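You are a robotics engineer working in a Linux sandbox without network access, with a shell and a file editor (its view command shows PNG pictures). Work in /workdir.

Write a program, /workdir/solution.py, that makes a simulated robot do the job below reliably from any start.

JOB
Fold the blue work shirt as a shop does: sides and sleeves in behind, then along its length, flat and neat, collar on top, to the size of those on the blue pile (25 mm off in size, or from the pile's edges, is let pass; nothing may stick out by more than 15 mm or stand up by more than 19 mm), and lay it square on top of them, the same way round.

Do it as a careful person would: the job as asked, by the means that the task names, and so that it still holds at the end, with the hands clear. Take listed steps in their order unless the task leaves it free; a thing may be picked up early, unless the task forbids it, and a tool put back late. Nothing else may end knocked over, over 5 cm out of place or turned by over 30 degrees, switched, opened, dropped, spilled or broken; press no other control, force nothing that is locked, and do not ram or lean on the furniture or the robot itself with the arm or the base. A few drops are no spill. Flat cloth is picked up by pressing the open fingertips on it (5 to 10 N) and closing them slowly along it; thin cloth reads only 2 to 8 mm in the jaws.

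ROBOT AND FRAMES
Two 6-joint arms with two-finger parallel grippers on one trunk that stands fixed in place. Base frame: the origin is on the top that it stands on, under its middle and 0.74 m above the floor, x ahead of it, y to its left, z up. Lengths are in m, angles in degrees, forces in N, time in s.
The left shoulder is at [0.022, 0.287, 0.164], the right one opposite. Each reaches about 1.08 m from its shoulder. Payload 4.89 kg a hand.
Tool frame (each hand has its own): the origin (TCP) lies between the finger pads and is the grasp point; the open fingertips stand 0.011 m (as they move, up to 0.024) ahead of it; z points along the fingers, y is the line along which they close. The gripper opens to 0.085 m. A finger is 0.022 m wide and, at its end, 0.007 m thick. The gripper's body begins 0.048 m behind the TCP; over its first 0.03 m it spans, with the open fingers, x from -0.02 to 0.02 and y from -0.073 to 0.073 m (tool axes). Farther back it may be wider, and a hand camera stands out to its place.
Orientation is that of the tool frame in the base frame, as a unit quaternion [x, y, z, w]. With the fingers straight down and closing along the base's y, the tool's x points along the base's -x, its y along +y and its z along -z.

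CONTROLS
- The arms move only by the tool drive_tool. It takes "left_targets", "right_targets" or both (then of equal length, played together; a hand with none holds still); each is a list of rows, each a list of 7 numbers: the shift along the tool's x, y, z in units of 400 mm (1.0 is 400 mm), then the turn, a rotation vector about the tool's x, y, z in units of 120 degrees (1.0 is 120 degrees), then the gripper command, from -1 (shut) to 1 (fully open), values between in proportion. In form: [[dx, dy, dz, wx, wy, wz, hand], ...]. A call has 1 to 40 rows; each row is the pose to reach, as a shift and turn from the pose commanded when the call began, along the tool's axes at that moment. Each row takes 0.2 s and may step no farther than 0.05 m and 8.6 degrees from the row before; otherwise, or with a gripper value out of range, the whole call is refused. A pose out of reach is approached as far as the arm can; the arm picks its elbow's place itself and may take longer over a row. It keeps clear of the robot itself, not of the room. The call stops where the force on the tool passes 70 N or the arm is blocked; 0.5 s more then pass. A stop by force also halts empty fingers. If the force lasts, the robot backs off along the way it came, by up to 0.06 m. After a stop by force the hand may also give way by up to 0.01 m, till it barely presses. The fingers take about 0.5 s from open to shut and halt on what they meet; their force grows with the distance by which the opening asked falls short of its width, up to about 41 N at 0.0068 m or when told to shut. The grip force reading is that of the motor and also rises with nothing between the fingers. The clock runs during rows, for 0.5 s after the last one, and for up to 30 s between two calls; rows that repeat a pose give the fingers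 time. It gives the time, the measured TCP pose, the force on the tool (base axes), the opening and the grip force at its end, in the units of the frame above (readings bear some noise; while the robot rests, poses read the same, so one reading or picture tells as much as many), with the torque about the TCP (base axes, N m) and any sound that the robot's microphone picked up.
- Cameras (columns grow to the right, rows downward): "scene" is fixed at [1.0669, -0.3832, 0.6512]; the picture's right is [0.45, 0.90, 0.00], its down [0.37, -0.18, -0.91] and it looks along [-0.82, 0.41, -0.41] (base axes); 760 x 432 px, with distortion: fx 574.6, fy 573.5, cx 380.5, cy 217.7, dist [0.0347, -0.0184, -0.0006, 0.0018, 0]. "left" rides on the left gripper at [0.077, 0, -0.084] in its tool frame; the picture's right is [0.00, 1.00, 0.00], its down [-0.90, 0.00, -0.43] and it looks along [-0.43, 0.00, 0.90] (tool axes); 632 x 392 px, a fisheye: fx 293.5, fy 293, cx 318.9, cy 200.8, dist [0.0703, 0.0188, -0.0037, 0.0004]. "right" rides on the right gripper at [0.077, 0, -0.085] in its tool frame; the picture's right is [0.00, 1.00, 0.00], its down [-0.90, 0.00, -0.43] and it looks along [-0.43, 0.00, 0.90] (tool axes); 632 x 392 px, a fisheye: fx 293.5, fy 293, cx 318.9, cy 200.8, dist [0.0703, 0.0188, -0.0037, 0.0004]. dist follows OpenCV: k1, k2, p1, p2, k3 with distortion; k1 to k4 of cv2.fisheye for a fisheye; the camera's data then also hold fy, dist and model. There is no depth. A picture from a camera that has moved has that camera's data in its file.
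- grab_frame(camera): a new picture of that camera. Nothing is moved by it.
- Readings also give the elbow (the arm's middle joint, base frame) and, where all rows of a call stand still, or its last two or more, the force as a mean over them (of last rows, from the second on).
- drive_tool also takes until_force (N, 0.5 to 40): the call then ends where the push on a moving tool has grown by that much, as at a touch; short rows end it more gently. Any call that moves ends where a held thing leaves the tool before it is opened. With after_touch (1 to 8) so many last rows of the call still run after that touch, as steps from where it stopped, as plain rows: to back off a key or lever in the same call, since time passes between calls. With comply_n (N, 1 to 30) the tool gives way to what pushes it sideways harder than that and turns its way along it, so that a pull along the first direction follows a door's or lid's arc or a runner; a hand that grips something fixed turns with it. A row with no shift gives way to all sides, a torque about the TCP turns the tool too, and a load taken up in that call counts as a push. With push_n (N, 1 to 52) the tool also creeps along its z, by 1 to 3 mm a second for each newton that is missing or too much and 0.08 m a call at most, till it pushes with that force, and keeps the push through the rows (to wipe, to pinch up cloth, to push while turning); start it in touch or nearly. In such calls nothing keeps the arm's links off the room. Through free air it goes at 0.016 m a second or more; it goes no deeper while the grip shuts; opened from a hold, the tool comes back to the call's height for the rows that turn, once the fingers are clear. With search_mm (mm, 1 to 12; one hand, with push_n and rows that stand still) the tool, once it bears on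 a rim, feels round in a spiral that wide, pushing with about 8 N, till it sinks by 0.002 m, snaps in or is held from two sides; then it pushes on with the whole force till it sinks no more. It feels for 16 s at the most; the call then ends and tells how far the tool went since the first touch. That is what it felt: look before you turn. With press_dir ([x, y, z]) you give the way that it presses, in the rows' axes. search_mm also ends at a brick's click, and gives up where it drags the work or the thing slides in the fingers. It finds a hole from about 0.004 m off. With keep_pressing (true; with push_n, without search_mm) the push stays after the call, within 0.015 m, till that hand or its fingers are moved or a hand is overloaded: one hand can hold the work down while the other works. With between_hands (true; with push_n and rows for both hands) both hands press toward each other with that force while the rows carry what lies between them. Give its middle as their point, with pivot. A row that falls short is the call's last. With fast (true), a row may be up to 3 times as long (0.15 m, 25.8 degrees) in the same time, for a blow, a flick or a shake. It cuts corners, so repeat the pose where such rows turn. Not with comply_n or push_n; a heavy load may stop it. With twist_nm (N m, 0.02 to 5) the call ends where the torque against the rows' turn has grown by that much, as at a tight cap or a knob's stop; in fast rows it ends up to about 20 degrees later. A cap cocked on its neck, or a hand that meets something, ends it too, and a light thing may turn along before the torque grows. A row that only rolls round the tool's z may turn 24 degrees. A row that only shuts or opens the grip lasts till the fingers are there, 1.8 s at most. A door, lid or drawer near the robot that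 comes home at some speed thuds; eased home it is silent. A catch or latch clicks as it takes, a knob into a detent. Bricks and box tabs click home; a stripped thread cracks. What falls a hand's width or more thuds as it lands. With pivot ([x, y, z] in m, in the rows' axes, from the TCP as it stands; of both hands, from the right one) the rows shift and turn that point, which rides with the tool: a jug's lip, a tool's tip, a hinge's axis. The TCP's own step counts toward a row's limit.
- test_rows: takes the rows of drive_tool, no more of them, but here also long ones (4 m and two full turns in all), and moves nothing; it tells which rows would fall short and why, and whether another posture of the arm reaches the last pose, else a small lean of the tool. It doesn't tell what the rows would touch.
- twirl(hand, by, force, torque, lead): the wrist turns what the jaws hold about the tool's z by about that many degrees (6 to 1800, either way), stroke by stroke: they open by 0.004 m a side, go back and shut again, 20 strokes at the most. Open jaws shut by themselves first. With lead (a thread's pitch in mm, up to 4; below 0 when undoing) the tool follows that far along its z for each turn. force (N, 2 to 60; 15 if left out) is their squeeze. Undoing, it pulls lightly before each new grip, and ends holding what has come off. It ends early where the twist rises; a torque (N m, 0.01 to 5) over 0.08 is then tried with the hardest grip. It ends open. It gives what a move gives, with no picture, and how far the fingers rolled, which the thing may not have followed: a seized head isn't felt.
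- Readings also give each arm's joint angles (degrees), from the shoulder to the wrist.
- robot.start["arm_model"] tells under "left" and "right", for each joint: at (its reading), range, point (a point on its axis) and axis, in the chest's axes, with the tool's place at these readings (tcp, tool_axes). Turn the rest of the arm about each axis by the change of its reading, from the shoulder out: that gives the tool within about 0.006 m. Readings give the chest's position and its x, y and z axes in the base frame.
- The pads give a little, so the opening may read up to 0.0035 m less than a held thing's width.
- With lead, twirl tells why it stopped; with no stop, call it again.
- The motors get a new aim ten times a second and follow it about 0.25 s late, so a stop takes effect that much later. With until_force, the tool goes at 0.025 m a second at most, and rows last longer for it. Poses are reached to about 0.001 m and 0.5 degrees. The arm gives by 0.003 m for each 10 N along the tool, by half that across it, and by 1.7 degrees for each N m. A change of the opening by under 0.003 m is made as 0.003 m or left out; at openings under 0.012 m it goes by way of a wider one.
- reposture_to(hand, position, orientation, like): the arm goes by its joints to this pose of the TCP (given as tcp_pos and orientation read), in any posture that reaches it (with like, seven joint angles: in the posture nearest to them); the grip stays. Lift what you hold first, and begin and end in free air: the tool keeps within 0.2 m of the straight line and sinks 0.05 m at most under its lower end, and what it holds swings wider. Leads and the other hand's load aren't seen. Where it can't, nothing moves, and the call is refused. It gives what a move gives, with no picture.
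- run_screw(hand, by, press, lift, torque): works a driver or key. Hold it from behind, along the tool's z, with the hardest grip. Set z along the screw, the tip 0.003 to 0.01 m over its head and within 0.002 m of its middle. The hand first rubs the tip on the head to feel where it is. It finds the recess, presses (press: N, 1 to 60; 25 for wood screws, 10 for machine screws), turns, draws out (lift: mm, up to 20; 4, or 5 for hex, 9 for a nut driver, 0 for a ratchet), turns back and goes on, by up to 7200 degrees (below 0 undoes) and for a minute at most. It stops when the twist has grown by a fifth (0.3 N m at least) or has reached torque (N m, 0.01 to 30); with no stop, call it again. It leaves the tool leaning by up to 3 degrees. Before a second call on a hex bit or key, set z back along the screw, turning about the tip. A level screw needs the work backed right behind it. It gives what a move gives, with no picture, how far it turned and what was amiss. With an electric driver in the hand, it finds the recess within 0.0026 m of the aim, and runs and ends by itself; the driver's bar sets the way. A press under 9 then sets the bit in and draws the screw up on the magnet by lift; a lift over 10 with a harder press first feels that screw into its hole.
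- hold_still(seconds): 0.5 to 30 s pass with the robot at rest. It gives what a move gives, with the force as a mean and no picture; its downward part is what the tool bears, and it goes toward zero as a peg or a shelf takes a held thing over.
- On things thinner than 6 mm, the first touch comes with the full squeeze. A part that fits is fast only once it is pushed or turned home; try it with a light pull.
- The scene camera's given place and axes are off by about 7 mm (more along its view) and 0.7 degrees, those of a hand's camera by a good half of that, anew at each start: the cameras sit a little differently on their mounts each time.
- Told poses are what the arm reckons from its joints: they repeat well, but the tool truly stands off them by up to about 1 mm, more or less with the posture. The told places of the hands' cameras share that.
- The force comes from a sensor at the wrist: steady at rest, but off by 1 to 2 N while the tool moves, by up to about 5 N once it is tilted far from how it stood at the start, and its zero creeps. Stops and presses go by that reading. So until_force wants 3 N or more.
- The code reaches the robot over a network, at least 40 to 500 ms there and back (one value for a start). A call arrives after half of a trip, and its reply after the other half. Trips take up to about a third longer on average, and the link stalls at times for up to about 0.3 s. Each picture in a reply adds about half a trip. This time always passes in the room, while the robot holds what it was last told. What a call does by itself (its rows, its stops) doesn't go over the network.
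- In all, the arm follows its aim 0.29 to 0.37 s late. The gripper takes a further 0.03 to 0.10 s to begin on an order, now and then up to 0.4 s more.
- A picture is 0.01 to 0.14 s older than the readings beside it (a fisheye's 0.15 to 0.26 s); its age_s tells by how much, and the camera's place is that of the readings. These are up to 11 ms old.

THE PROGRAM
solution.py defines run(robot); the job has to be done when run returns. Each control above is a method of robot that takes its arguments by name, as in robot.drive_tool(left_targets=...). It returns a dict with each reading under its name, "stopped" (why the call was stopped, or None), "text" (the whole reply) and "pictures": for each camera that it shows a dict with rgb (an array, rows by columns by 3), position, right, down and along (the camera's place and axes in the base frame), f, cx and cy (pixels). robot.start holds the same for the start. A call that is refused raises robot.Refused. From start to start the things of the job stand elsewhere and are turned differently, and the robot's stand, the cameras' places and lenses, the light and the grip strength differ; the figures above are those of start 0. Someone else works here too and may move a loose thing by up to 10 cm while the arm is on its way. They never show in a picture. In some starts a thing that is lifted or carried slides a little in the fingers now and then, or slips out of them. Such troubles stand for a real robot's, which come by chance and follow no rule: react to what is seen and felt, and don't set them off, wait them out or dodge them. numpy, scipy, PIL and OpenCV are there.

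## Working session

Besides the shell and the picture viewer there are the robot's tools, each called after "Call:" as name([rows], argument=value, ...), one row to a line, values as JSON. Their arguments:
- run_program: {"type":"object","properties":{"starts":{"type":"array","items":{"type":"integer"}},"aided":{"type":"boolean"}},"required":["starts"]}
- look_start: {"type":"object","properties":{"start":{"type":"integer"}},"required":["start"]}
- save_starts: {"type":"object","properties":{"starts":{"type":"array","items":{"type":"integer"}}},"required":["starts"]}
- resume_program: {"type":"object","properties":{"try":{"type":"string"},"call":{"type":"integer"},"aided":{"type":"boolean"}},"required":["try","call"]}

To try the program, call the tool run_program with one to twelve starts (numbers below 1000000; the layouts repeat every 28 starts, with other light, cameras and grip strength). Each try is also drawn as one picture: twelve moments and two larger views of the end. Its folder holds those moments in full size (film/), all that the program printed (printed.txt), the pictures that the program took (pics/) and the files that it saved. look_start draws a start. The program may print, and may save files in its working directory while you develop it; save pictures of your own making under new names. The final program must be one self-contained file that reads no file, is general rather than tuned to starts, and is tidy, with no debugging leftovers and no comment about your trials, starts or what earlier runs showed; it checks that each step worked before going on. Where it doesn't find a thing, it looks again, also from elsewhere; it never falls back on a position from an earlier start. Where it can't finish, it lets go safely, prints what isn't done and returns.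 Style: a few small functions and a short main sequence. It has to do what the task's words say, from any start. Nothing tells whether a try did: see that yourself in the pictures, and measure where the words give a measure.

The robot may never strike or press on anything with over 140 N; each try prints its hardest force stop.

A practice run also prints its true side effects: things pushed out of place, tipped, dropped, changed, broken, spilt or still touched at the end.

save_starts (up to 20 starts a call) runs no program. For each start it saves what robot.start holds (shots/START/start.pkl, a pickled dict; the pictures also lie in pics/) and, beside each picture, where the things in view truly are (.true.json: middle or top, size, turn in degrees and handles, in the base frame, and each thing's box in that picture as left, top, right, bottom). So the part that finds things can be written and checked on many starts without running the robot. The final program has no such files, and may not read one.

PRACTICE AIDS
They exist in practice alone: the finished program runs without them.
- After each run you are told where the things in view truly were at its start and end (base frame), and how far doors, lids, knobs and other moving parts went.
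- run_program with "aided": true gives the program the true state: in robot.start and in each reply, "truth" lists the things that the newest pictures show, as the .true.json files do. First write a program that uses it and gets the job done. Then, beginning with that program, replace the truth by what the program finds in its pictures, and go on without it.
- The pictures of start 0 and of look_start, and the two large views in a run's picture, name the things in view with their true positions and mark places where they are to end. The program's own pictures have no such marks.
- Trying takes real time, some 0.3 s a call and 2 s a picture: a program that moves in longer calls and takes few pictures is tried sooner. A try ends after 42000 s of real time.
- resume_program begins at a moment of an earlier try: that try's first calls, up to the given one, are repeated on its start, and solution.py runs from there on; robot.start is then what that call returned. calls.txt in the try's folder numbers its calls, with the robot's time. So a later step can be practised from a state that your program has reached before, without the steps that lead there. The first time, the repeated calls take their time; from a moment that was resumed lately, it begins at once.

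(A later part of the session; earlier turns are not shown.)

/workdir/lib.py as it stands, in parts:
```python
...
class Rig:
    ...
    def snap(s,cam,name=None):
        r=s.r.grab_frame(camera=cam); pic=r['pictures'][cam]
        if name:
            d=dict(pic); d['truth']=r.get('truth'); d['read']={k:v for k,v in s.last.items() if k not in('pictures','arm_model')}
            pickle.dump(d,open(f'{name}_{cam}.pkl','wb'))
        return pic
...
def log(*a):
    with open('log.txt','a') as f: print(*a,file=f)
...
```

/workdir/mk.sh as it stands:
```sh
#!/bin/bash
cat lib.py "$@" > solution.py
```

View /workdir/v/a.png

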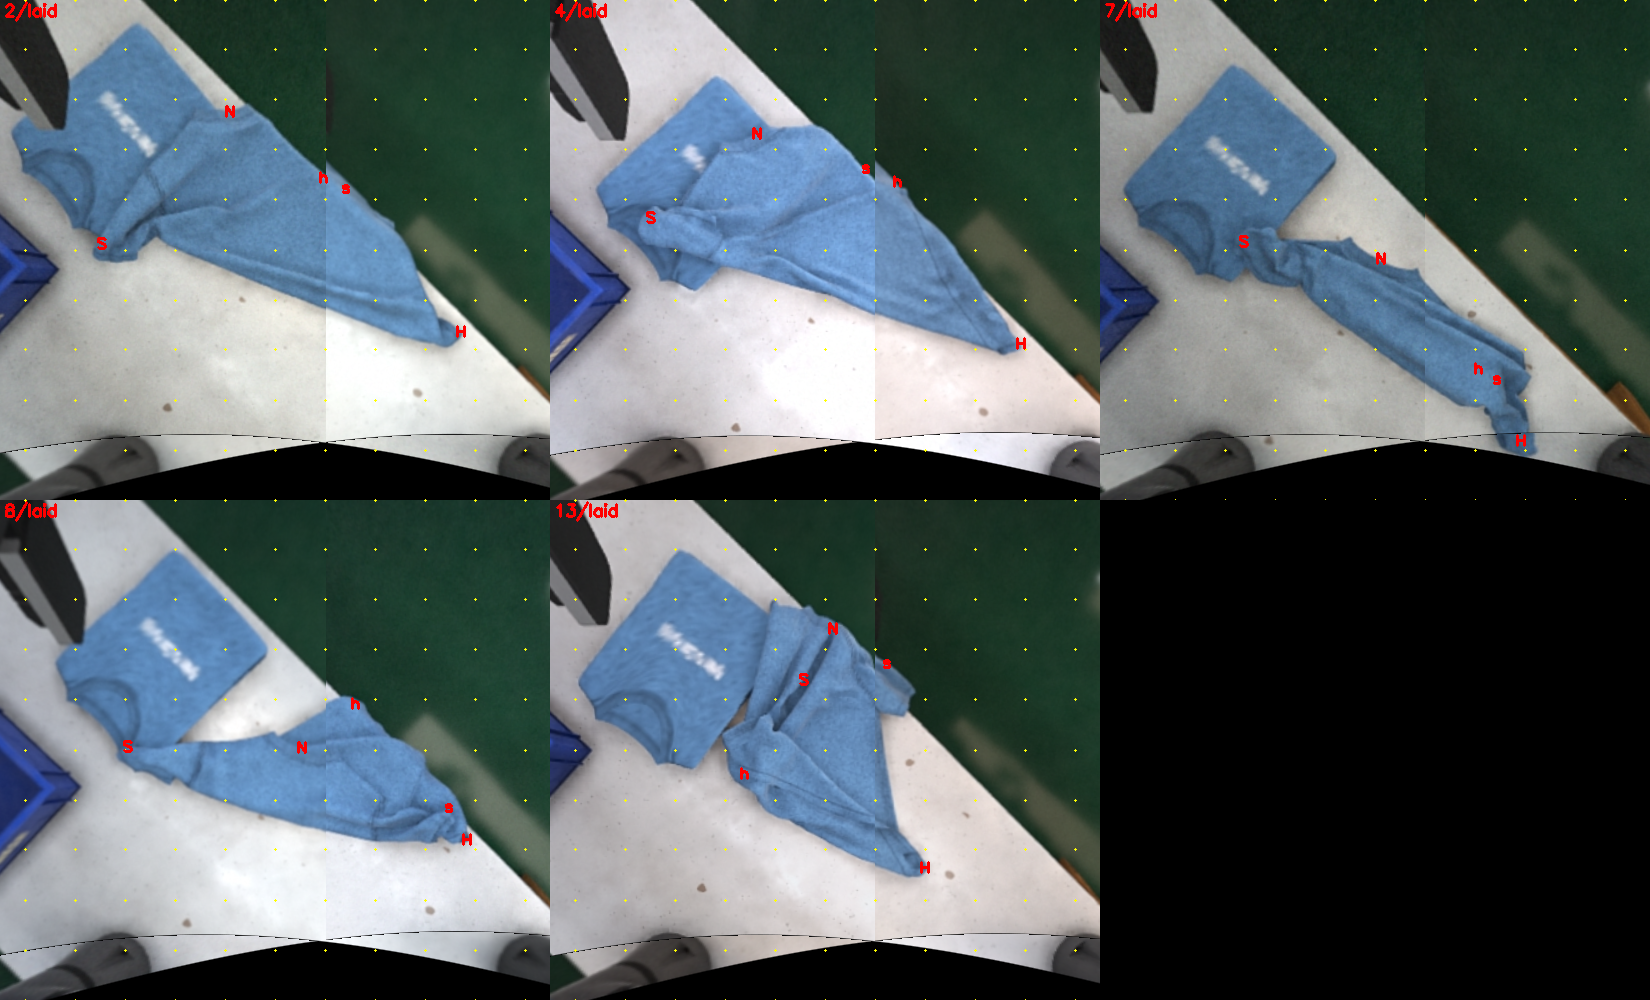

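View /workdir/v/b.png

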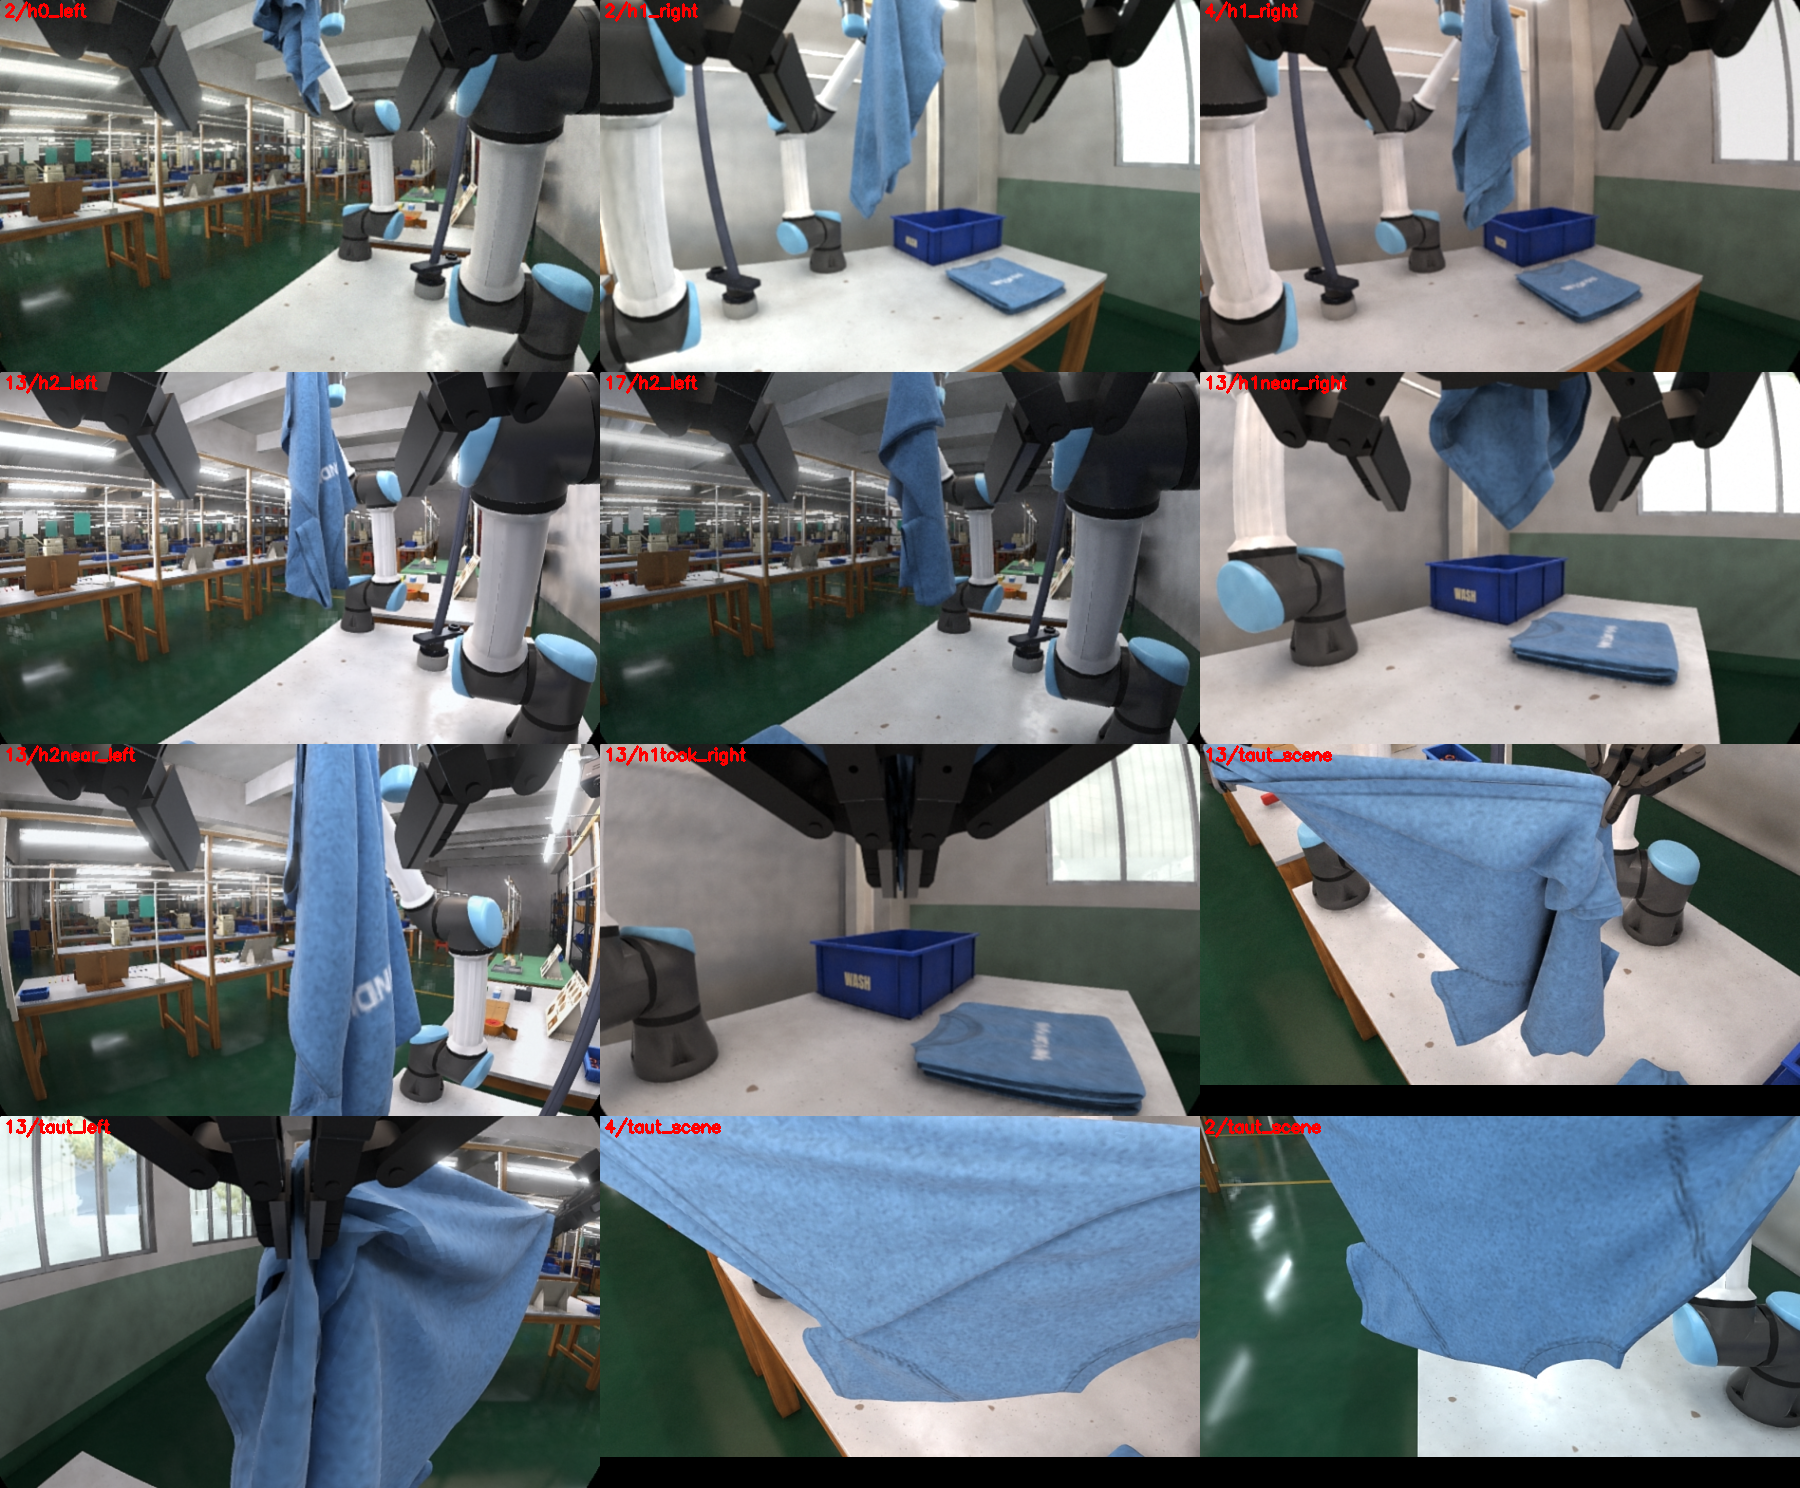

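```bash
cd /workdir; cat > e6.py <<'E'
def main(robot):
    log('begin',time.strftime('%H:%M:%S'))
    g=Rig(robot)
    for k in range(6): g.snap('left')
    log('end',time.strftime('%H:%M:%S'))
E
./mk.sh e6.py
```

```text
(no output)
```

Call:
resume_program(try="runs/005_start3", call=1)

```text
start 3: the program ran to its end; ended at 3 s after 6 calls; force stops 0; side effects: none; picture: runs/010_start3/film.png
truly, at the start (base frame, m): blue work shirt middle [0.331, -0.038, 0.045], its own corners (two of the hem, then the upper outer ends) [[0.327, -0.049, 0.055], [0.417, -0.049, 0.002], [0.349, -0.058, 0.001], [0.363, 0.084, 0.001]], the middle of its top edge [0.345, -0.002, 0.004], 13% lying open; folded blue work shirt middle [0.59, 0.256, 0.029], turned 48.0 degrees; folded blue work shirt middle [0.59, 0.263, 0.009], turned 45.0 degrees
truly, at the end (base frame, m): blue work shirt middle [0.331, -0.038, 0.045], its own corners (two of the hem, then the upper outer ends) [[0.327, -0.049, 0.055], [0.417, -0.049, 0.002], [0.349, -0.058, 0.001], [0.363, 0.084, 0.001]], the middle of its top edge [0.345, -0.002, 0.004], 13% lying open
```

Call:
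resume_program(try="runs/005_start5", call=1)

```text
start 5: the program ran to its end; ended at 4 s after 6 calls; force stops 0; side effects: none; picture: runs/011_start5/film.png
truly, at the start (base frame, m): blue work shirt middle [0.217, 0.201, 0.045], its own corners (two of the hem, then the upper outer ends) [[0.213, 0.189, 0.055], [0.303, 0.193, 0.002], [0.236, 0.181, 0.001], [0.243, 0.324, 0.001]], the middle of its top edge [0.23, 0.237, 0.004], 13% lying open; folded blue work shirt middle [0.259, 0.667, 0.029], turned 89.0 degrees; folded blue work shirt middle [0.254, 0.677, 0.009], turned 87.0 degrees
truly, at the end (base frame, m): blue work shirt middle [0.217, 0.201, 0.045], its own corners (two of the hem, then the upper outer ends) [[0.213, 0.189, 0.055], [0.303, 0.193, 0.002], [0.236, 0.181, 0.001], [0.243, 0.324, 0.001]], the middle of its top edge [0.23, 0.237, 0.004], 13% lying open
```

```bash
cd /workdir; ls -d runs/01*; cat runs/01*/log.txt
```

```text
runs/010_start3
runs/011_start5
begin 01:49:04
end 01:49:08
begin 01:49:36
end 01:49:40
```

```bash
cd /workdir && ls && cat lib.py && cat e5.py && cat mk.sh && ls runs
```

```text
e1.py
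e2.py
e3.py
e4.py
e5.py
e6.py
kin.py
lib.py
mk.sh
mock.py
montage.py
o1.py
ov.py
pics
pk.py
pv.sh
runs
shots
solution.py
start0
v
import numpy as np, cv2, pickle, time
from scipy.spatial.transform import Rotation as Rot, Slerp
HANDS=('left','right')
def down(yaw=0.0, tilt=0.0, roll=0.0):
    """fingers down; yaw about base z; tilt>0 swings the fingers toward the yaw heading"""
    return Rot.from_euler('z',yaw,degrees=True)*Rot.from_euler('y',-tilt,degrees=True)*Rot.from_euler('x',roll,degrees=True)*Rot.from_quat([0,1,0,0])
def project(pic,P):
    P=np.asarray(P,float)
    d=P-np.asarray(pic['position'])
    x,y,z=d@np.asarray(pic['right']),d@np.asarray(pic['down']),d@np.asarray(pic['along'])
    k=pic['dist']
    if pic['model']=='fisheye':
        r=np.hypot(x,y)+1e-12; th=np.arctan2(r,z); t2=th*th
        s=th*(1+t2*(k[0]+t2*(k[1]+t2*(k[2]+t2*k[3]))))/r
        u,v=x*s,y*s; bad=th>1.25
    else:
        bad=z<0.01; z=np.maximum(z,0.01); a,b=x/z,y/z; r2=a*a+b*b; bad|=r2>1.2
        s=1+r2*(k[0]+r2*(k[1]+r2*k[4]))
        u=a*s+2*k[2]*a*b+k[3]*(r2+2*a*a); v=b*s+k[2]*(r2+2*b*b)+2*k[3]*a*b
    uv=np.stack([pic['cx']+pic['f']*u,pic['cy']+pic['fy']*v],-1)
    uv[bad]=-1e4
    return uv
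def rays(pic,uv):
    uv=np.asarray(uv,float); shp=uv.shape[:-1]; uv=uv.reshape(-1,1,2)
    K=np.array([[pic['f'],0,pic['cx']],[0,pic['fy'],pic['cy']],[0,0,1.]])
    k=np.asarray(pic['dist'],float)
    n=(cv2.fisheye.undistortPoints(uv,K,k) if pic['model']=='fisheye' else cv2.undistortPoints(uv,K,k)).reshape(-1,2)
    d=n[:,:1]*np.asarray(pic['right'])+n[:,1:]*np.asarray(pic['down'])+np.asarray(pic['along'])
    return (d/np.linalg.norm(d,axis=1,keepdims=True)).reshape(*shp,3)
def onplane(pic,uv,z=0.0):
    d=rays(pic,uv); p=np.asarray(pic['position'])
    return p+d*((z-p[2])/d[...,2:])
def ortho(pic,x0,x1,y0,y1,res=0.002,z=0.0):
    """top view: rows run toward -x, columns toward -y"""
    X,Y=np.meshgrid(np.arange(x1,x0,-res),np.arange(y1,y0,-res),indexing='ij')
    uv=project(pic,np.stack([X,Y,np.full_like(X,z)],-1)).astype(np.float32)
    return cv2.remap(pic['rgb'],uv[...,0],uv[...,1],cv2.INTER_LINEAR)
class Rig:
    def __init__(s,robot):
        s.r=robot; s.last=robot.start; s.p={};s.R={};s.g={}
        for h in HANDS:
            s.sync(h); w=s.last[h+'_gripper_width']; s.g[h]=-1.0 if w<0.015 else min(1.0,w/0.085*2-1)
    def sync(s,h):
        s.p[h]=np.array(s.last[h+'_tcp_pos']); s.R[h]=Rot.from_quat(s.last[h+'_orientation'])
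    def rows(s,h,path):
        Ri=s.R[h].inv()
        return [[*map(float,Ri.apply(p-s.p[h])/0.4),*map(float,(Ri*R).as_rotvec(degrees=True)/120),float(g)] for p,R,g in path]
    def play(s,paths,**kw):
        n=len(next(iter(paths.values())))
        i=0
        while i<n:
            j=i+1
            while j<n and j-i<40 and all((s.R[h].inv()*paths[h][j][1]).magnitude()<2.9 for h in paths): j+=1
            s.last=s.r.drive_tool(**{h+'_targets':s.rows(h,P[i:j]) for h,P in paths.items()},**kw)
            for h,P in paths.items():
                s.p[h],s.R[h],s.g[h]=P[j-1]
                err=np.linalg.norm(s.p[h]-s.last[h+'_tcp_pos'])
                if s.last['stopped'] or 'push_n' in kw or err>0.012:
                    if 'push_n' not in kw: log('  resync',h,round(err,4),s.last['stopped'],[l for l in s.last['text'].split('\n') if 'reach' in l or 'short' in l])
                    s.sync(h)
            if s.last['stopped']: break
            i=j
        return s.last
    def plan(s,ways,step=0.045,turn=8.0,hold=0):
        """ways: hand -> list of (p,R,g), any None keeps; legs are synchronous"""
        cur={h:(s.p[h],s.R[h],s.g[h]) for h in ways}; paths={h:[] for h in ways}
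        for k in range(len(next(iter(ways.values())))):
            nxt={}
            for h in ways:
                w=tuple(ways[h][k])+(None,)*3
                nxt[h]=(cur[h][0] if w[0] is None else np.array(w[0],float),cur[h][1] if w[1] is None else w[1],cur[h][2] if w[2] is None else w[2])
            st=step[k] if np.ndim(step) else step
            n=max(max(1,np.ceil(np.linalg.norm(nxt[h][0]-cur[h][0])/st),np.ceil(np.degrees((cur[h][1].inv()*nxt[h][1]).magnitude())/turn)) for h in ways)
            for h in ways:
                rv=(cur[h][1].inv()*nxt[h][1]).as_rotvec()
                for t in np.arange(1,n+1)/n:
                    paths[h].append((cur[h][0]+t*(nxt[h][0]-cur[h][0]),cur[h][1]*Rot.from_rotvec(t*rv),cur[h][2]+t*(nxt[h][2]-cur[h][2])))
            cur=nxt
        for h in ways: paths[h]+=[paths[h][-1]]*hold
        return paths
    def go(s,step=0.045,turn=8.0,hold=0,kw={},**ways):
        return s.play(s.plan(ways,step,turn,hold),**kw)
    def snap(s,cam,name=None):
        r=s.r.grab_frame(camera=cam); pic=r['pictures'][cam]
        if name:
            d=dict(pic); d['truth']=r.get('truth'); d['read']={k:v for k,v in s.last.items() if k not in('pictures','arm_model')}
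            pickle.dump(d,open(f'{name}_{cam}.pkl','wb'))
        return pic
def shirt(g):
    for t in g.last.get('truth') or []:
        if t['name']=='blue work shirt': return t
def say(g,tag):
    L=g.last
    log(tag,'t',L['time_s'],'wall %.0f'%(time.time()-T0),*[f"| {h[0]} {L[h+'_tcp_pos']} w{L[h+'_gripper_width']} F{L[h+'_wrist_force']}" for h in HANDS],L['stopped'] or '')
T0=time.time()
def tip(w): return float(np.interp(w,[0,0.017,0.034,0.051,0.068,0.085],[0.0239,0.0242,0.0232,0.0209,0.0166,0.011]))
def cmd(w): return w/0.085*2-1
SIDE={'left':1,'right':-1}
OTHER={'left':'right','right':'left'}
def heading(h,p): return float(np.degrees(np.arctan2(p[1]-0.42*SIDE[h],p[0]-0.06)))
def near_yaw(h,p,yaw,period=180):
    r=heading(h,p); return r+(yaw-r+period/2)%period-period/2

def log(*a):
    with open('log.txt','a') as f: print(*a,file=f)
def truth(g,cam,name):
    r=g.r.grab_frame(camera=cam); t=[t for t in r['truth'] if t['name']=='blue work shirt']
    d=dict(r['pictures'][cam]); d['truth']=r['truth']; d['read']={k:v for k,v in g.last.items() if k not in('pictures','arm_model')}
    pickle.dump(d,open(f'{name}_{cam}.pkl','wb'))
    if t: log('   ',name,t[0]['own_corners'],t[0]['neck'],t[0]['lies_open']); return t[0]
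def run(robot):
    try: main(robot)
    except Exception:
        import traceback; log(traceback.format_exc())
def TOP(h): return np.array((0.42,0.06+0.02*SIDE[h],1.0))
def to_top(h):
    t=TOP(h); y=heading(h,t); return [((t[0],t[1],0.7),down(y,55)),(t,down(y,95))]
def view1(o): s=SIDE[o]; return ((0.58,0.47*s+0.06,0.45),down(-105*s,60),1)
def take(g,o,P,tag,up=0.02,yaw=None):
    s=SIDE[o]; y=-90 if o=='left' else 80; R=down(y,60); a=R.apply([0,0,1]); a[2]=0; a/=np.linalg.norm(a); P=P+[0,0,up]
    g.go(**{o:[(P-0.15*a,R,1)]},step=0.049)
    truth(g,o,tag+'near')
    g.play({o:[(P+a*d,R,k) for d,k in[(-.11,1),(-.07,1),(-.04,1),(-.015,1),(0,1),(.005,1),(.008,0),(.01,-1),(.01,-1)]]})
    say(g,tag+' took'); truth(g,o,tag+'took')
def spread(g,L,z=0.62):
    """both hands level, L apart"""
    W={}
    for h in HANDS:
        s=SIDE[h]; hi=g.p[h][2]>g.p[OTHER[h]][2]
        W[h]=[((0.5,0.3*L*s,z+(0.36*L if hi else -0.36*L)),down(-40*s,70)),((0.52,0.5*L*s,z),down(-30*s,50))]
    return W
def swap(g,h,o,L):
    W=spread(g,L*0.85); s=SIDE[h]
    W[h]+=[(None,None,1),((0.55,0.4*s,0.6),down(-50*s,50)),view1(h)]
    W[o]+=[(None,)]+to_top(o)
    g.go(**W,step=0.049,hold=2); say(g,'swapped')
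def main(robot):
    g=Rig(robot); t=shirt(g)
    lane={0.339:0,0.319:1,0.273:2,0.306:3,0.363:4,0.326:5}[t['centre'][0]]
    w,zt=[(0.05,0.085),(0.04,0.07),(0.06,0.07),(0.035,0.05),(0.05,0.06),(0.085,0.08)][lane]
    log(lane,w,zt)
    c=np.array(t['centre']); h,o='right','left'
    R=down(heading(h,c))
    g.go(right=[((c[0],c[1],0.2),R,cmd(w)),((c[0],c[1],zt+0.02),),((c[0],c[1],zt+0.018),None,-1)],left=[((0.55,0.4,0.4),down(-40,20)),view1(o),(None,)],step=0.049,hold=2)
    say(g,'g1')
    g.go(right=[((c[0],c[1],0.25),)]+to_top(h),step=0.049,hold=2); say(g,'up')
    for n in range(2 if lane<4 else 3):
        tag=f'h{n}'; t=truth(g,o,tag); truth(g,'scene',tag)
        C=np.array(t['own_corners']); k=int(np.argmin(C[:,2])); last=n==(1 if lane<4 else 2)
        if last and lane>=2:
            k=int(np.argmax(C[:,2]))^1
        take(g,o,C[k],tag,0.02 if k==np.argmin(C[:,2]) else 0.012)
        L=np.linalg.norm(g.p[h]-g.p[o]); log('k',k,'L',L)
        if not last:
            swap(g,h,o,L); h,o=o,h
    g.go(**spread(g,L*0.95),step=0.049); say(g,'spread')
    g.go(left=[(g.p['left']+[0,0.12,0],)],right=[(g.p['right']-[0,0.12,0],)],step=0.005,kw=dict(until_force=3)); say(g,'taut')
    for c in('scene','left','right'): truth(g,c,'taut')
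    L=g.p['left'][1]-g.p['right'][1]-0.01
    e=np.array([0.5,0.866,0]) if L<0.62 else np.array([0.25,0.968,0]); m=(0.36,0.1,0) if L<0.62 else (0.42,0.08,0); n=np.array([-0.866,0.5,0]); W={}
    for h in HANDS:
        s=SIDE[h]; at=lambda c,z:np.array(c)+e*s*L/2+[0,0,z]
        W[h]=[(at((0.68,-0.04,0),0.55),down(-25*s-15,40 if s>0 else 20)),(at((0.68,-0.04,0),0.25),),(at(m,0.12),down(-30*s-15,15)),(None,None,1),(at(m,0.3),),((0.5,0.25*s,0.58),down(0,-12))]
    g.go(**W,step=0.04); say(g,'laid')
    for c in('scene','left','right'): truth(g,c,'laid')
#!/bin/bash
cat lib.py "$@" > solution.py
003_start1
004_start0
005_start0
005_start1
005_start10
005_start11
005_start2
005_start3
005_start4
005_start5
005_start6
005_start7
005_start8
005_start9
006_start1
007_start17
008_start13
008_start17
008_start2
008_start4
008_start7
008_start8
009_start13
009_start17
009_start2
009_start4
009_start7
009_start8
010_start3
011_start5
```

```bash
cd /workdir && cat kin.py mock.py pk.py ov.py pv.sh montage.py; cat e6.py
```

```text
import numpy as np
from scipy.spatial.transform import Rotation as Rot
LIM=np.array([[-170,170],[-95,112],[2,164],[-66,273],[-170,170],[-175,175]])
def ik(hand,p,R,flip=False):
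    """joint angles (6) and link points; None when out of reach"""
    m=np.array([1,-1,1.]) if hand=='left' else np.ones(3)
    M=R.as_matrix(); z=M[:,2]*m; x=M[:,0]*m
    B=np.array([0.06,-0.42,0.164]); W=np.asarray(p)*m-0.242*z-B
    d=np.hypot(W[0],W[1])
    if d<0.135: return None
    q1=np.arctan2(W[1],W[0])-np.arcsin(0.134/d)
    f=np.array([np.cos(q1),np.sin(q1),0]); l=np.array([-f[1],f[0],0]); up=np.array([0,0,1.])
    k=np.cross(z,l); n=np.linalg.norm(k); k=k/n*(-1 if flip else 1)
    q5=np.arctan2(n*(-1 if flip else 1),z@l)
    W1=W-0.1*k; r,h=W1@f,W1[2]
    c=(r*r+h*h-0.425**2-0.392**2)/(2*0.425*0.392)
    if abs(c)>1: return None
    q3=np.arccos(c); q2=np.arctan2(r,h)-np.arctan2(0.392*np.sin(q3),0.425+0.392*c)
    q4=q2+q3+np.pi/2-np.arctan2(k@f,k[2]); q4=(q4+np.radians(76))%(2*np.pi)-np.radians(76)
    q6=np.arctan2(np.cross(-k,x)@z,-k@x)
    E=0.425*(np.sin(q2)*f+np.cos(q2)*up)
    pts=np.array([0.138*l,E+0.138*l,E+0.007*l,W1-0.127*l,W1,W,W+0.1*z,W+0.2*z,W+0.242*z,W+0.158*z+0.077*x])+B
    return np.degrees([q1,q2,q3,q4,q5,q6]),pts*m
def check(hand,path):
    out=[];prev=None
    for i,(p,R,*_) in enumerate(path):
        s=ik(hand,p,R)
        if s is None: out.append((i,'reach'));continue
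        q=s[0]
        if ((q<LIM[:,0]+3)|(q>LIM[:,1]-3)).any() or q[4]<12: out.append((i,'limit',np.round(q)))
        if prev is not None and np.abs(q-prev).max()>30: out.append((i,'jump',np.round(q-prev)))
        prev=q
    return out
if __name__=='__main__':
    from lib import down
    Q=Rot.from_quat
    print(ik('right',[0.4502,-0.019,0.7498],Q([0,0.866,0,0.5]))[0],'48.1, 2.8, 55.4, 107.3, 130.2, 29.1')
    print(ik('left',[0.4498,0.5,0.35],Q([0.578,0.58,-0.406,0.406]))[0],'-54.0, 6.7, 92.4, 33.3, 56.3, -166.0')
    print(ik('left',[0.5429,0.1414,0.3293],Q([0,1,0,0]))[0],'16.1, 6.7, 85.5, 92.2, 90.0, 16.1')
    for h,s in(('right',-1),('left',1)):
      for xy in [(0.4,0),(0.35,0.15*s),(0.45,0.1*s),(0.6,-0.15)]:
        yaw=np.degrees(np.arctan2(xy[1]-0.42*s,xy[0]-.06))
        print(h,xy,[(t,round(max([z for z in np.arange(0,1.4,0.01) if ik(h,(*xy,z),down(yaw,t)) is not None]+[0]),2)) for t in(0,45,70,90,110,130)])
# kinematic dry run: checks rows and reach, no cloth
import numpy as np,pickle,copy,kin,json
from scipy.spatial.transform import Rotation as Rot
class Mock:
    class Refused(Exception): pass
    def __init__(s,i):
        s.start=pickle.load(open(f'/workdir/shots/{i}/start.pkl','rb'))
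        s.start['truth']=json.load(open(f'/workdir/shots/{i}/pics/000_scene.true.json'))['things']
        s.st={k:v for k,v in s.start.items()}; s.n=0
    def drive_tool(s,**kw):
        s.n+=1
        for h in('left','right'):
            rows=kw.get(h+'_targets')
            if not rows: continue
            assert len(rows)<=40
            p=np.array(s.st[h+'_tcp_pos']);R=Rot.from_quat(s.st[h+'_orientation'])
            path=[(p,R)]+[(p+R.apply(np.array(r[:3])*.4),R*Rot.from_rotvec(np.array(r[3:6])*120,degrees=True)) for r in rows]
            m=3 if kw.get('fast') else 1
            for a,b in zip(path,path[1:]):
                assert np.linalg.norm(a[0]-b[0])<=0.05*m and np.degrees((a[1].inv()*b[1]).magnitude())<=8.6*m
            bad=kin.check(h,path)
            if bad: print('BAD call',s.n,h,bad[:3],len(bad))
            s.st[h+'_tcp_pos']=list(np.round(path[-1][0],4));s.st[h+'_orientation']=list(path[-1][1].as_quat()); n=len(rows)
        s.st['time_s']+=0.2*n+0.7
        return dict(s.st)
    def grab_frame(s,camera):
        s.st['time_s']+=0.2; d=dict(s.st)
        p=np.array(max(s.st['left_tcp_pos'],s.st['right_tcp_pos'],key=lambda p:p[2]))
        d['truth']=[dict(name='blue work shirt',own_corners=[p,p-[0.03,0.04,0.48],p-[0,0,0.65],p-[0.02,0,0.85]],neck=0,lies_open=0)]
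        return d
    def hold_still(s,seconds): return dict(s.st)
if __name__=='__main__':
    import sys,os,solution
    os.makedirs('/tmp/mock',exist_ok=True); os.chdir('/tmp/mock')
    solution.say=lambda g,t:print(t,round(g.last['time_s'],1),end='; '); solution.log=lambda *a:print(*a) if 'Traceback' in str(a[0]) else 0
    for i in sys.argv[1:]: solution.run(Mock(int(i)))
import sys,pickle,cv2,numpy as np,os
from montage import montage
def load(f,up=True):
    p=pickle.load(open(f,'rb')); im=p['rgb'][...,::-1].copy()
    if up and p['down'][2]>0.5: im=im[::-1,::-1].copy()
    return im
if __name__=='__main__':
    fs=sys.argv[3:]
    montage([load(f) for f in fs],int(sys.argv[1]),'v/a.png',int(sys.argv[2]),[f.split('_start')[-1][:-4] for f in fs])
from lib import *
from montage import montage
import sys
def top(fs,x0=0.0,x1=1.0,y0=-0.45,y1=0.65,res=0.002,z=0.005,grid=True):
    ps=[pickle.load(open(f,'rb')) for f in fs]
    X,Y=np.meshgrid(np.arange(x1,x0,-res),np.arange(y1,y0,-res),indexing='ij')
    o=[ortho(p,x0,x1,y0,y1,res,z) for p in ps]
    d=np.array([np.abs(Y-p['position'][1])+9*(i.sum(2)==0) for p,i in zip(ps,o)])
    im=np.take_along_axis(np.array(o),d.argmin(0)[None,...,None],0)[0][...,::-1].copy()
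    f=lambda x,y:(int((y1-y)/res),int((x1-x)/res))
    if grid:
      for x in np.arange(0,1.1,0.1):
        for y in np.arange(-0.6,1.1,0.1): cv2.circle(im,f(x,y),1,(0,255,255),-1)
    for t in ps[0].get('truth') or []:
        if t['name']=='blue work shirt':
            for k,c in enumerate(t['own_corners']+[t['neck']]): cv2.putText(im,'HhSsN'[k],f(c[0]-0.008,c[1]+0.008),0,0.5,(0,0,255),2)
    return im
if __name__=='__main__':
    montage([top([f'{a}_{c}.pkl' for c in HANDS]) for a in sys.argv[1:]],3,'v/a.png',labels=[a.split('_start')[-1] for a in sys.argv[1:]])
#!/bin/bash
# pv.sh run cols width [glob]
python3 montage.py v/a.png $2 $3 $(ls runs/$1/pics/*.png | grep -v '/000_' | grep -E "${4:-.}")
import sys,cv2,numpy as np
def montage(ims,cols,out,w=None,labels=None):
    ims=[cv2.imread(i) if isinstance(i,str) else i for i in ims]
    if w: ims=[cv2.resize(i,(w,int(i.shape[0]*w/i.shape[1])),interpolation=cv2.INTER_AREA) for i in ims]
    H=max(i.shape[0] for i in ims);W=max(i.shape[1] for i in ims)
    rows=(len(ims)+cols-1)//cols
    M=np.zeros((rows*H,cols*W,3),np.uint8)
    for k,i in enumerate(ims):
        if i.ndim==2: i=cv2.cvtColor(i,cv2.COLOR_GRAY2BGR)
        i=i.copy()
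        cv2.putText(i,str(labels[k] if labels else k),(4,16),0,0.55,(0,0,255),2)
        M[k//cols*H:k//cols*H+i.shape[0],k%cols*W:k%cols*W+i.shape[1]]=i
    cv2.imwrite(out,M)
if __name__=='__main__':
    import os
    montage(sys.argv[4:],int(sys.argv[2]),sys.argv[1],int(sys.argv[3]),[os.path.basename(a)[:-4] for a in sys.argv[4:]])
def main(robot):
    log('begin',time.strftime('%H:%M:%S'))
    g=Rig(robot)
    for k in range(6): g.snap('left')
    log('end',time.strftime('%H:%M:%S'))
```

View /workdir/start0/pics/000_scene.png

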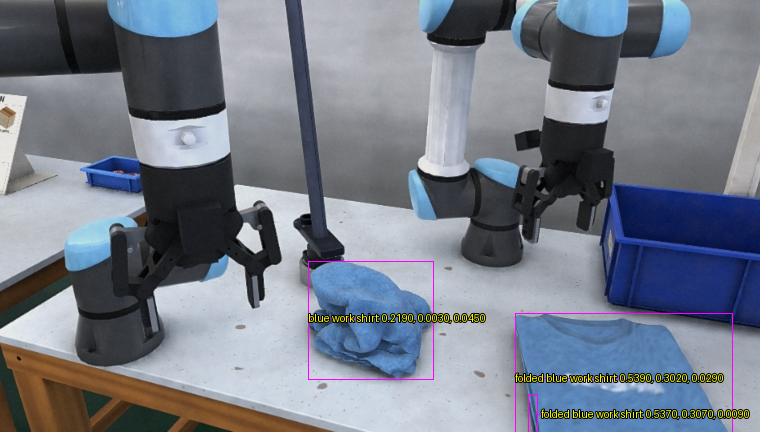

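```bash
cd /workdir && python3 ov.py runs/009_start2/laid runs/009_start4/laid runs/009_start7/laid runs/009_start8/laid runs/009_start13/laid runs/009_start17/laid && cp v/a.png v/b.png && cat runs/009_start2/log.txt; ls runs/009_start2; cat shots/0/pics/000_scene.true.json
```

```text
0 0.05 0.085
g1 t 5.4 wall 112 | l [0.5794, 0.5298, 0.4492] w0.0853 F[1.8, -0.7, 2.6] | r [0.3385, -0.0267, 0.1039] w0.0067 F[0.5, -0.2, 0.4] 
up t 10.6 wall 284 | l [0.5794, 0.5298, 0.4492] w0.0853 F[1.7, -0.3, 2.7] | r [0.4206, 0.0397, 1.0001] w0.0064 F[9.2, -4.7, -1.7] 
    h0 [[0.487, 0.065, 0.924], [0.536, 0.119, 0.706], [0.418, 0.084, 0.518], [0.416, 0.154, 0.762]] [0.467, 0.115, 0.699] 0.07
    h0 [[0.487, 0.064, 0.924], [0.542, 0.122, 0.707], [0.421, 0.085, 0.517], [0.419, 0.155, 0.762]] [0.468, 0.115, 0.699] 0.07
    h0near [[0.487, 0.064, 0.924], [0.54, 0.12, 0.706], [0.419, 0.082, 0.517], [0.417, 0.154, 0.762]] [0.467, 0.114, 0.698] 0.07
h0 took t 17.4 wall 505 | l [0.4175, 0.0742, 0.5377] w0.0049 F[1.0, 0.0, 2.2] | r [0.4204, 0.0396, 0.9999] w0.0064 F[9.0, -4.9, -1.7] 
    h0took [[0.487, 0.064, 0.924], [0.536, 0.119, 0.705], [0.418, 0.055, 0.515], [0.412, 0.15, 0.761]] [0.458, 0.11, 0.697] 0.07
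k 2 L 0.46325371018481865
swapped t 24.4 wall 723 | l [0.4188, 0.0805, 1.0] w0.0043 F[-1.0, -0.8, 0.3] | r [0.5799, -0.4097, 0.4496] w0.0853 F[3.8, -4.8, 2.3] 
    h1 [[0.371, 0.085, 0.285], [0.352, 0.12, 0.527], [0.439, 0.06, 0.99], [0.432, 0.063, 0.366]] [0.54, 0.072, 0.71] 0.07
    h1 [[0.394, 0.074, 0.285], [0.365, 0.112, 0.525], [0.439, 0.06, 0.99], [0.451, 0.051, 0.366]] [0.537, 0.067, 0.709] 0.07
    h1near [[0.36, 0.074, 0.286], [0.341, 0.105, 0.527], [0.439, 0.061, 0.99], [0.425, 0.057, 0.365]] [0.535, 0.076, 0.708] 0.07
h1 took t 31.1 wall 963 | l [0.4191, 0.0804, 0.9999] w0.0043 F[-1.2, -0.1, 0.3] | r [0.3722, 0.0955, 0.3048] w0.0348 F[4.0, -4.8, 0.4] 
    h1took [[0.368, 0.111, 0.291], [0.348, 0.12, 0.528], [0.439, 0.06, 0.99], [0.425, 0.066, 0.366]] [0.536, 0.069, 0.708] 0.07
k 0 L 0.6967634502190738
spread t 35.1 wall 1080 | l [0.519, 0.3307, 0.6199] w0.0043 F[-1.3, -1.0, -0.7] | r [0.5205, -0.3311, 0.6192] w0.0023 F[3.9, -1.3, -2.6] 
  resync left 0.0737 stopped in row 12 (right hand): the force on the tool changed by as much as was asked; the commanded pose now lies on the row's line, as far along as the tool got []
  resync right 0.0739 stopped in row 12 (right hand): the force on the tool changed by as much as was asked; the commanded pose now lies on the row's line, as far along as the tool got []
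taut t 38.2 wall 1151 | l [0.5194, 0.3773, 0.6194] w0.0049 F[-1.4, -2.7, -1.2] | r [0.5205, -0.3771, 0.6193] w0.0023 F[4.2, 0.6, -2.4] stopped in row 12 (right hand): the force on the tool changed by as much as was asked; the commanded pose now lies on the row's line, as far along as the tool got
    taut [[0.529, -0.373, 0.602], [0.512, -0.037, 0.341], [0.531, 0.371, 0.593], [0.555, -0.157, 0.207]] [0.544, 0.204, 0.32] 0.13
    taut [[0.529, -0.373, 0.602], [0.513, -0.037, 0.341], [0.531, 0.371, 0.593], [0.556, -0.158, 0.206]] [0.543, 0.204, 0.319] 0.13
    taut [[0.529, -0.373, 0.602], [0.513, -0.037, 0.342], [0.531, 0.371, 0.593], [0.556, -0.158, 0.206]] [0.543, 0.204, 0.32] 0.13
laid t 48.3 wall 1329 | l [0.4993, 0.2506, 0.5807] w0.0847 F[0.1, 0.7, 0.5] | r [0.499, -0.2506, 0.5806] w0.0853 F[0.0, 0.1, 0.4] 
    laid [[0.334, -0.268, 0.002], [0.644, 0.005, -0.045], [0.511, 0.45, 0.035], [0.624, -0.04, -0.217]] [0.774, 0.193, 0.019] 0.46
    laid [[0.334, -0.268, 0.002], [0.644, 0.005, -0.045], [0.511, 0.45, 0.035], [0.624, -0.04, -0.217]] [0.774, 0.193, 0.019] 0.46
    laid [[0.334, -0.268, 0.002], [0.644, 0.005, -0.045], [0.511, 0.45, 0.035], [0.624, -0.04, -0.217]] [0.774, 0.193, 0.019] 0.46
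calls.txt
film
film.png
h0_left.pkl
h0_scene.pkl
h0near_left.pkl
h0took_left.pkl
h1_right.pkl
h1_scene.pkl
h1near_right.pkl
h1took_right.pkl
laid_left.pkl
laid_right.pkl
laid_scene.pkl
log.txt
pics
printed.txt
solution.py
taut_left.pkl
taut_right.pkl
taut_scene.pkl
{"time_s": 0.0, "things": [{"name": "blue work shirt", "centre": [0.219, 0.003, 0.045], "corners": [[0.116, -0.002, 0.09], [0.242, -0.104, 0.001], [0.378, -0.006, 0.002], [0.224, 0.15, 0.001]], "top_z": 0.133, "own_corners": [[0.213, -0.007, 0.055], [0.303, -0.017, 0.001], [0.234, -0.018, 0.001], [0.263, 0.121, 0.001]], "lies_open": 0.13, "neck": [0.237, 0.037, 0.004], "box": [308, 261, 433, 379]}, {"name": "folded blue work shirt", "centre": [0.539, 0.302, 0.029], "size": [0.286, 0.372, 0.02], "yaw": 58.0, "tilt": 0, "foot_top_z": [0.02, 0.039], "box": [515, 313, 732, 438]}, {"name": "folded blue work shirt", "centre": [0.537, 0.307, 0.009], "size": [0.286, 0.372, 0.02], "yaw": 55.0, "tilt": 0, "foot_top_z": [-0.004, 0.022], "box": [528, 394, 537, 436]}]}
```

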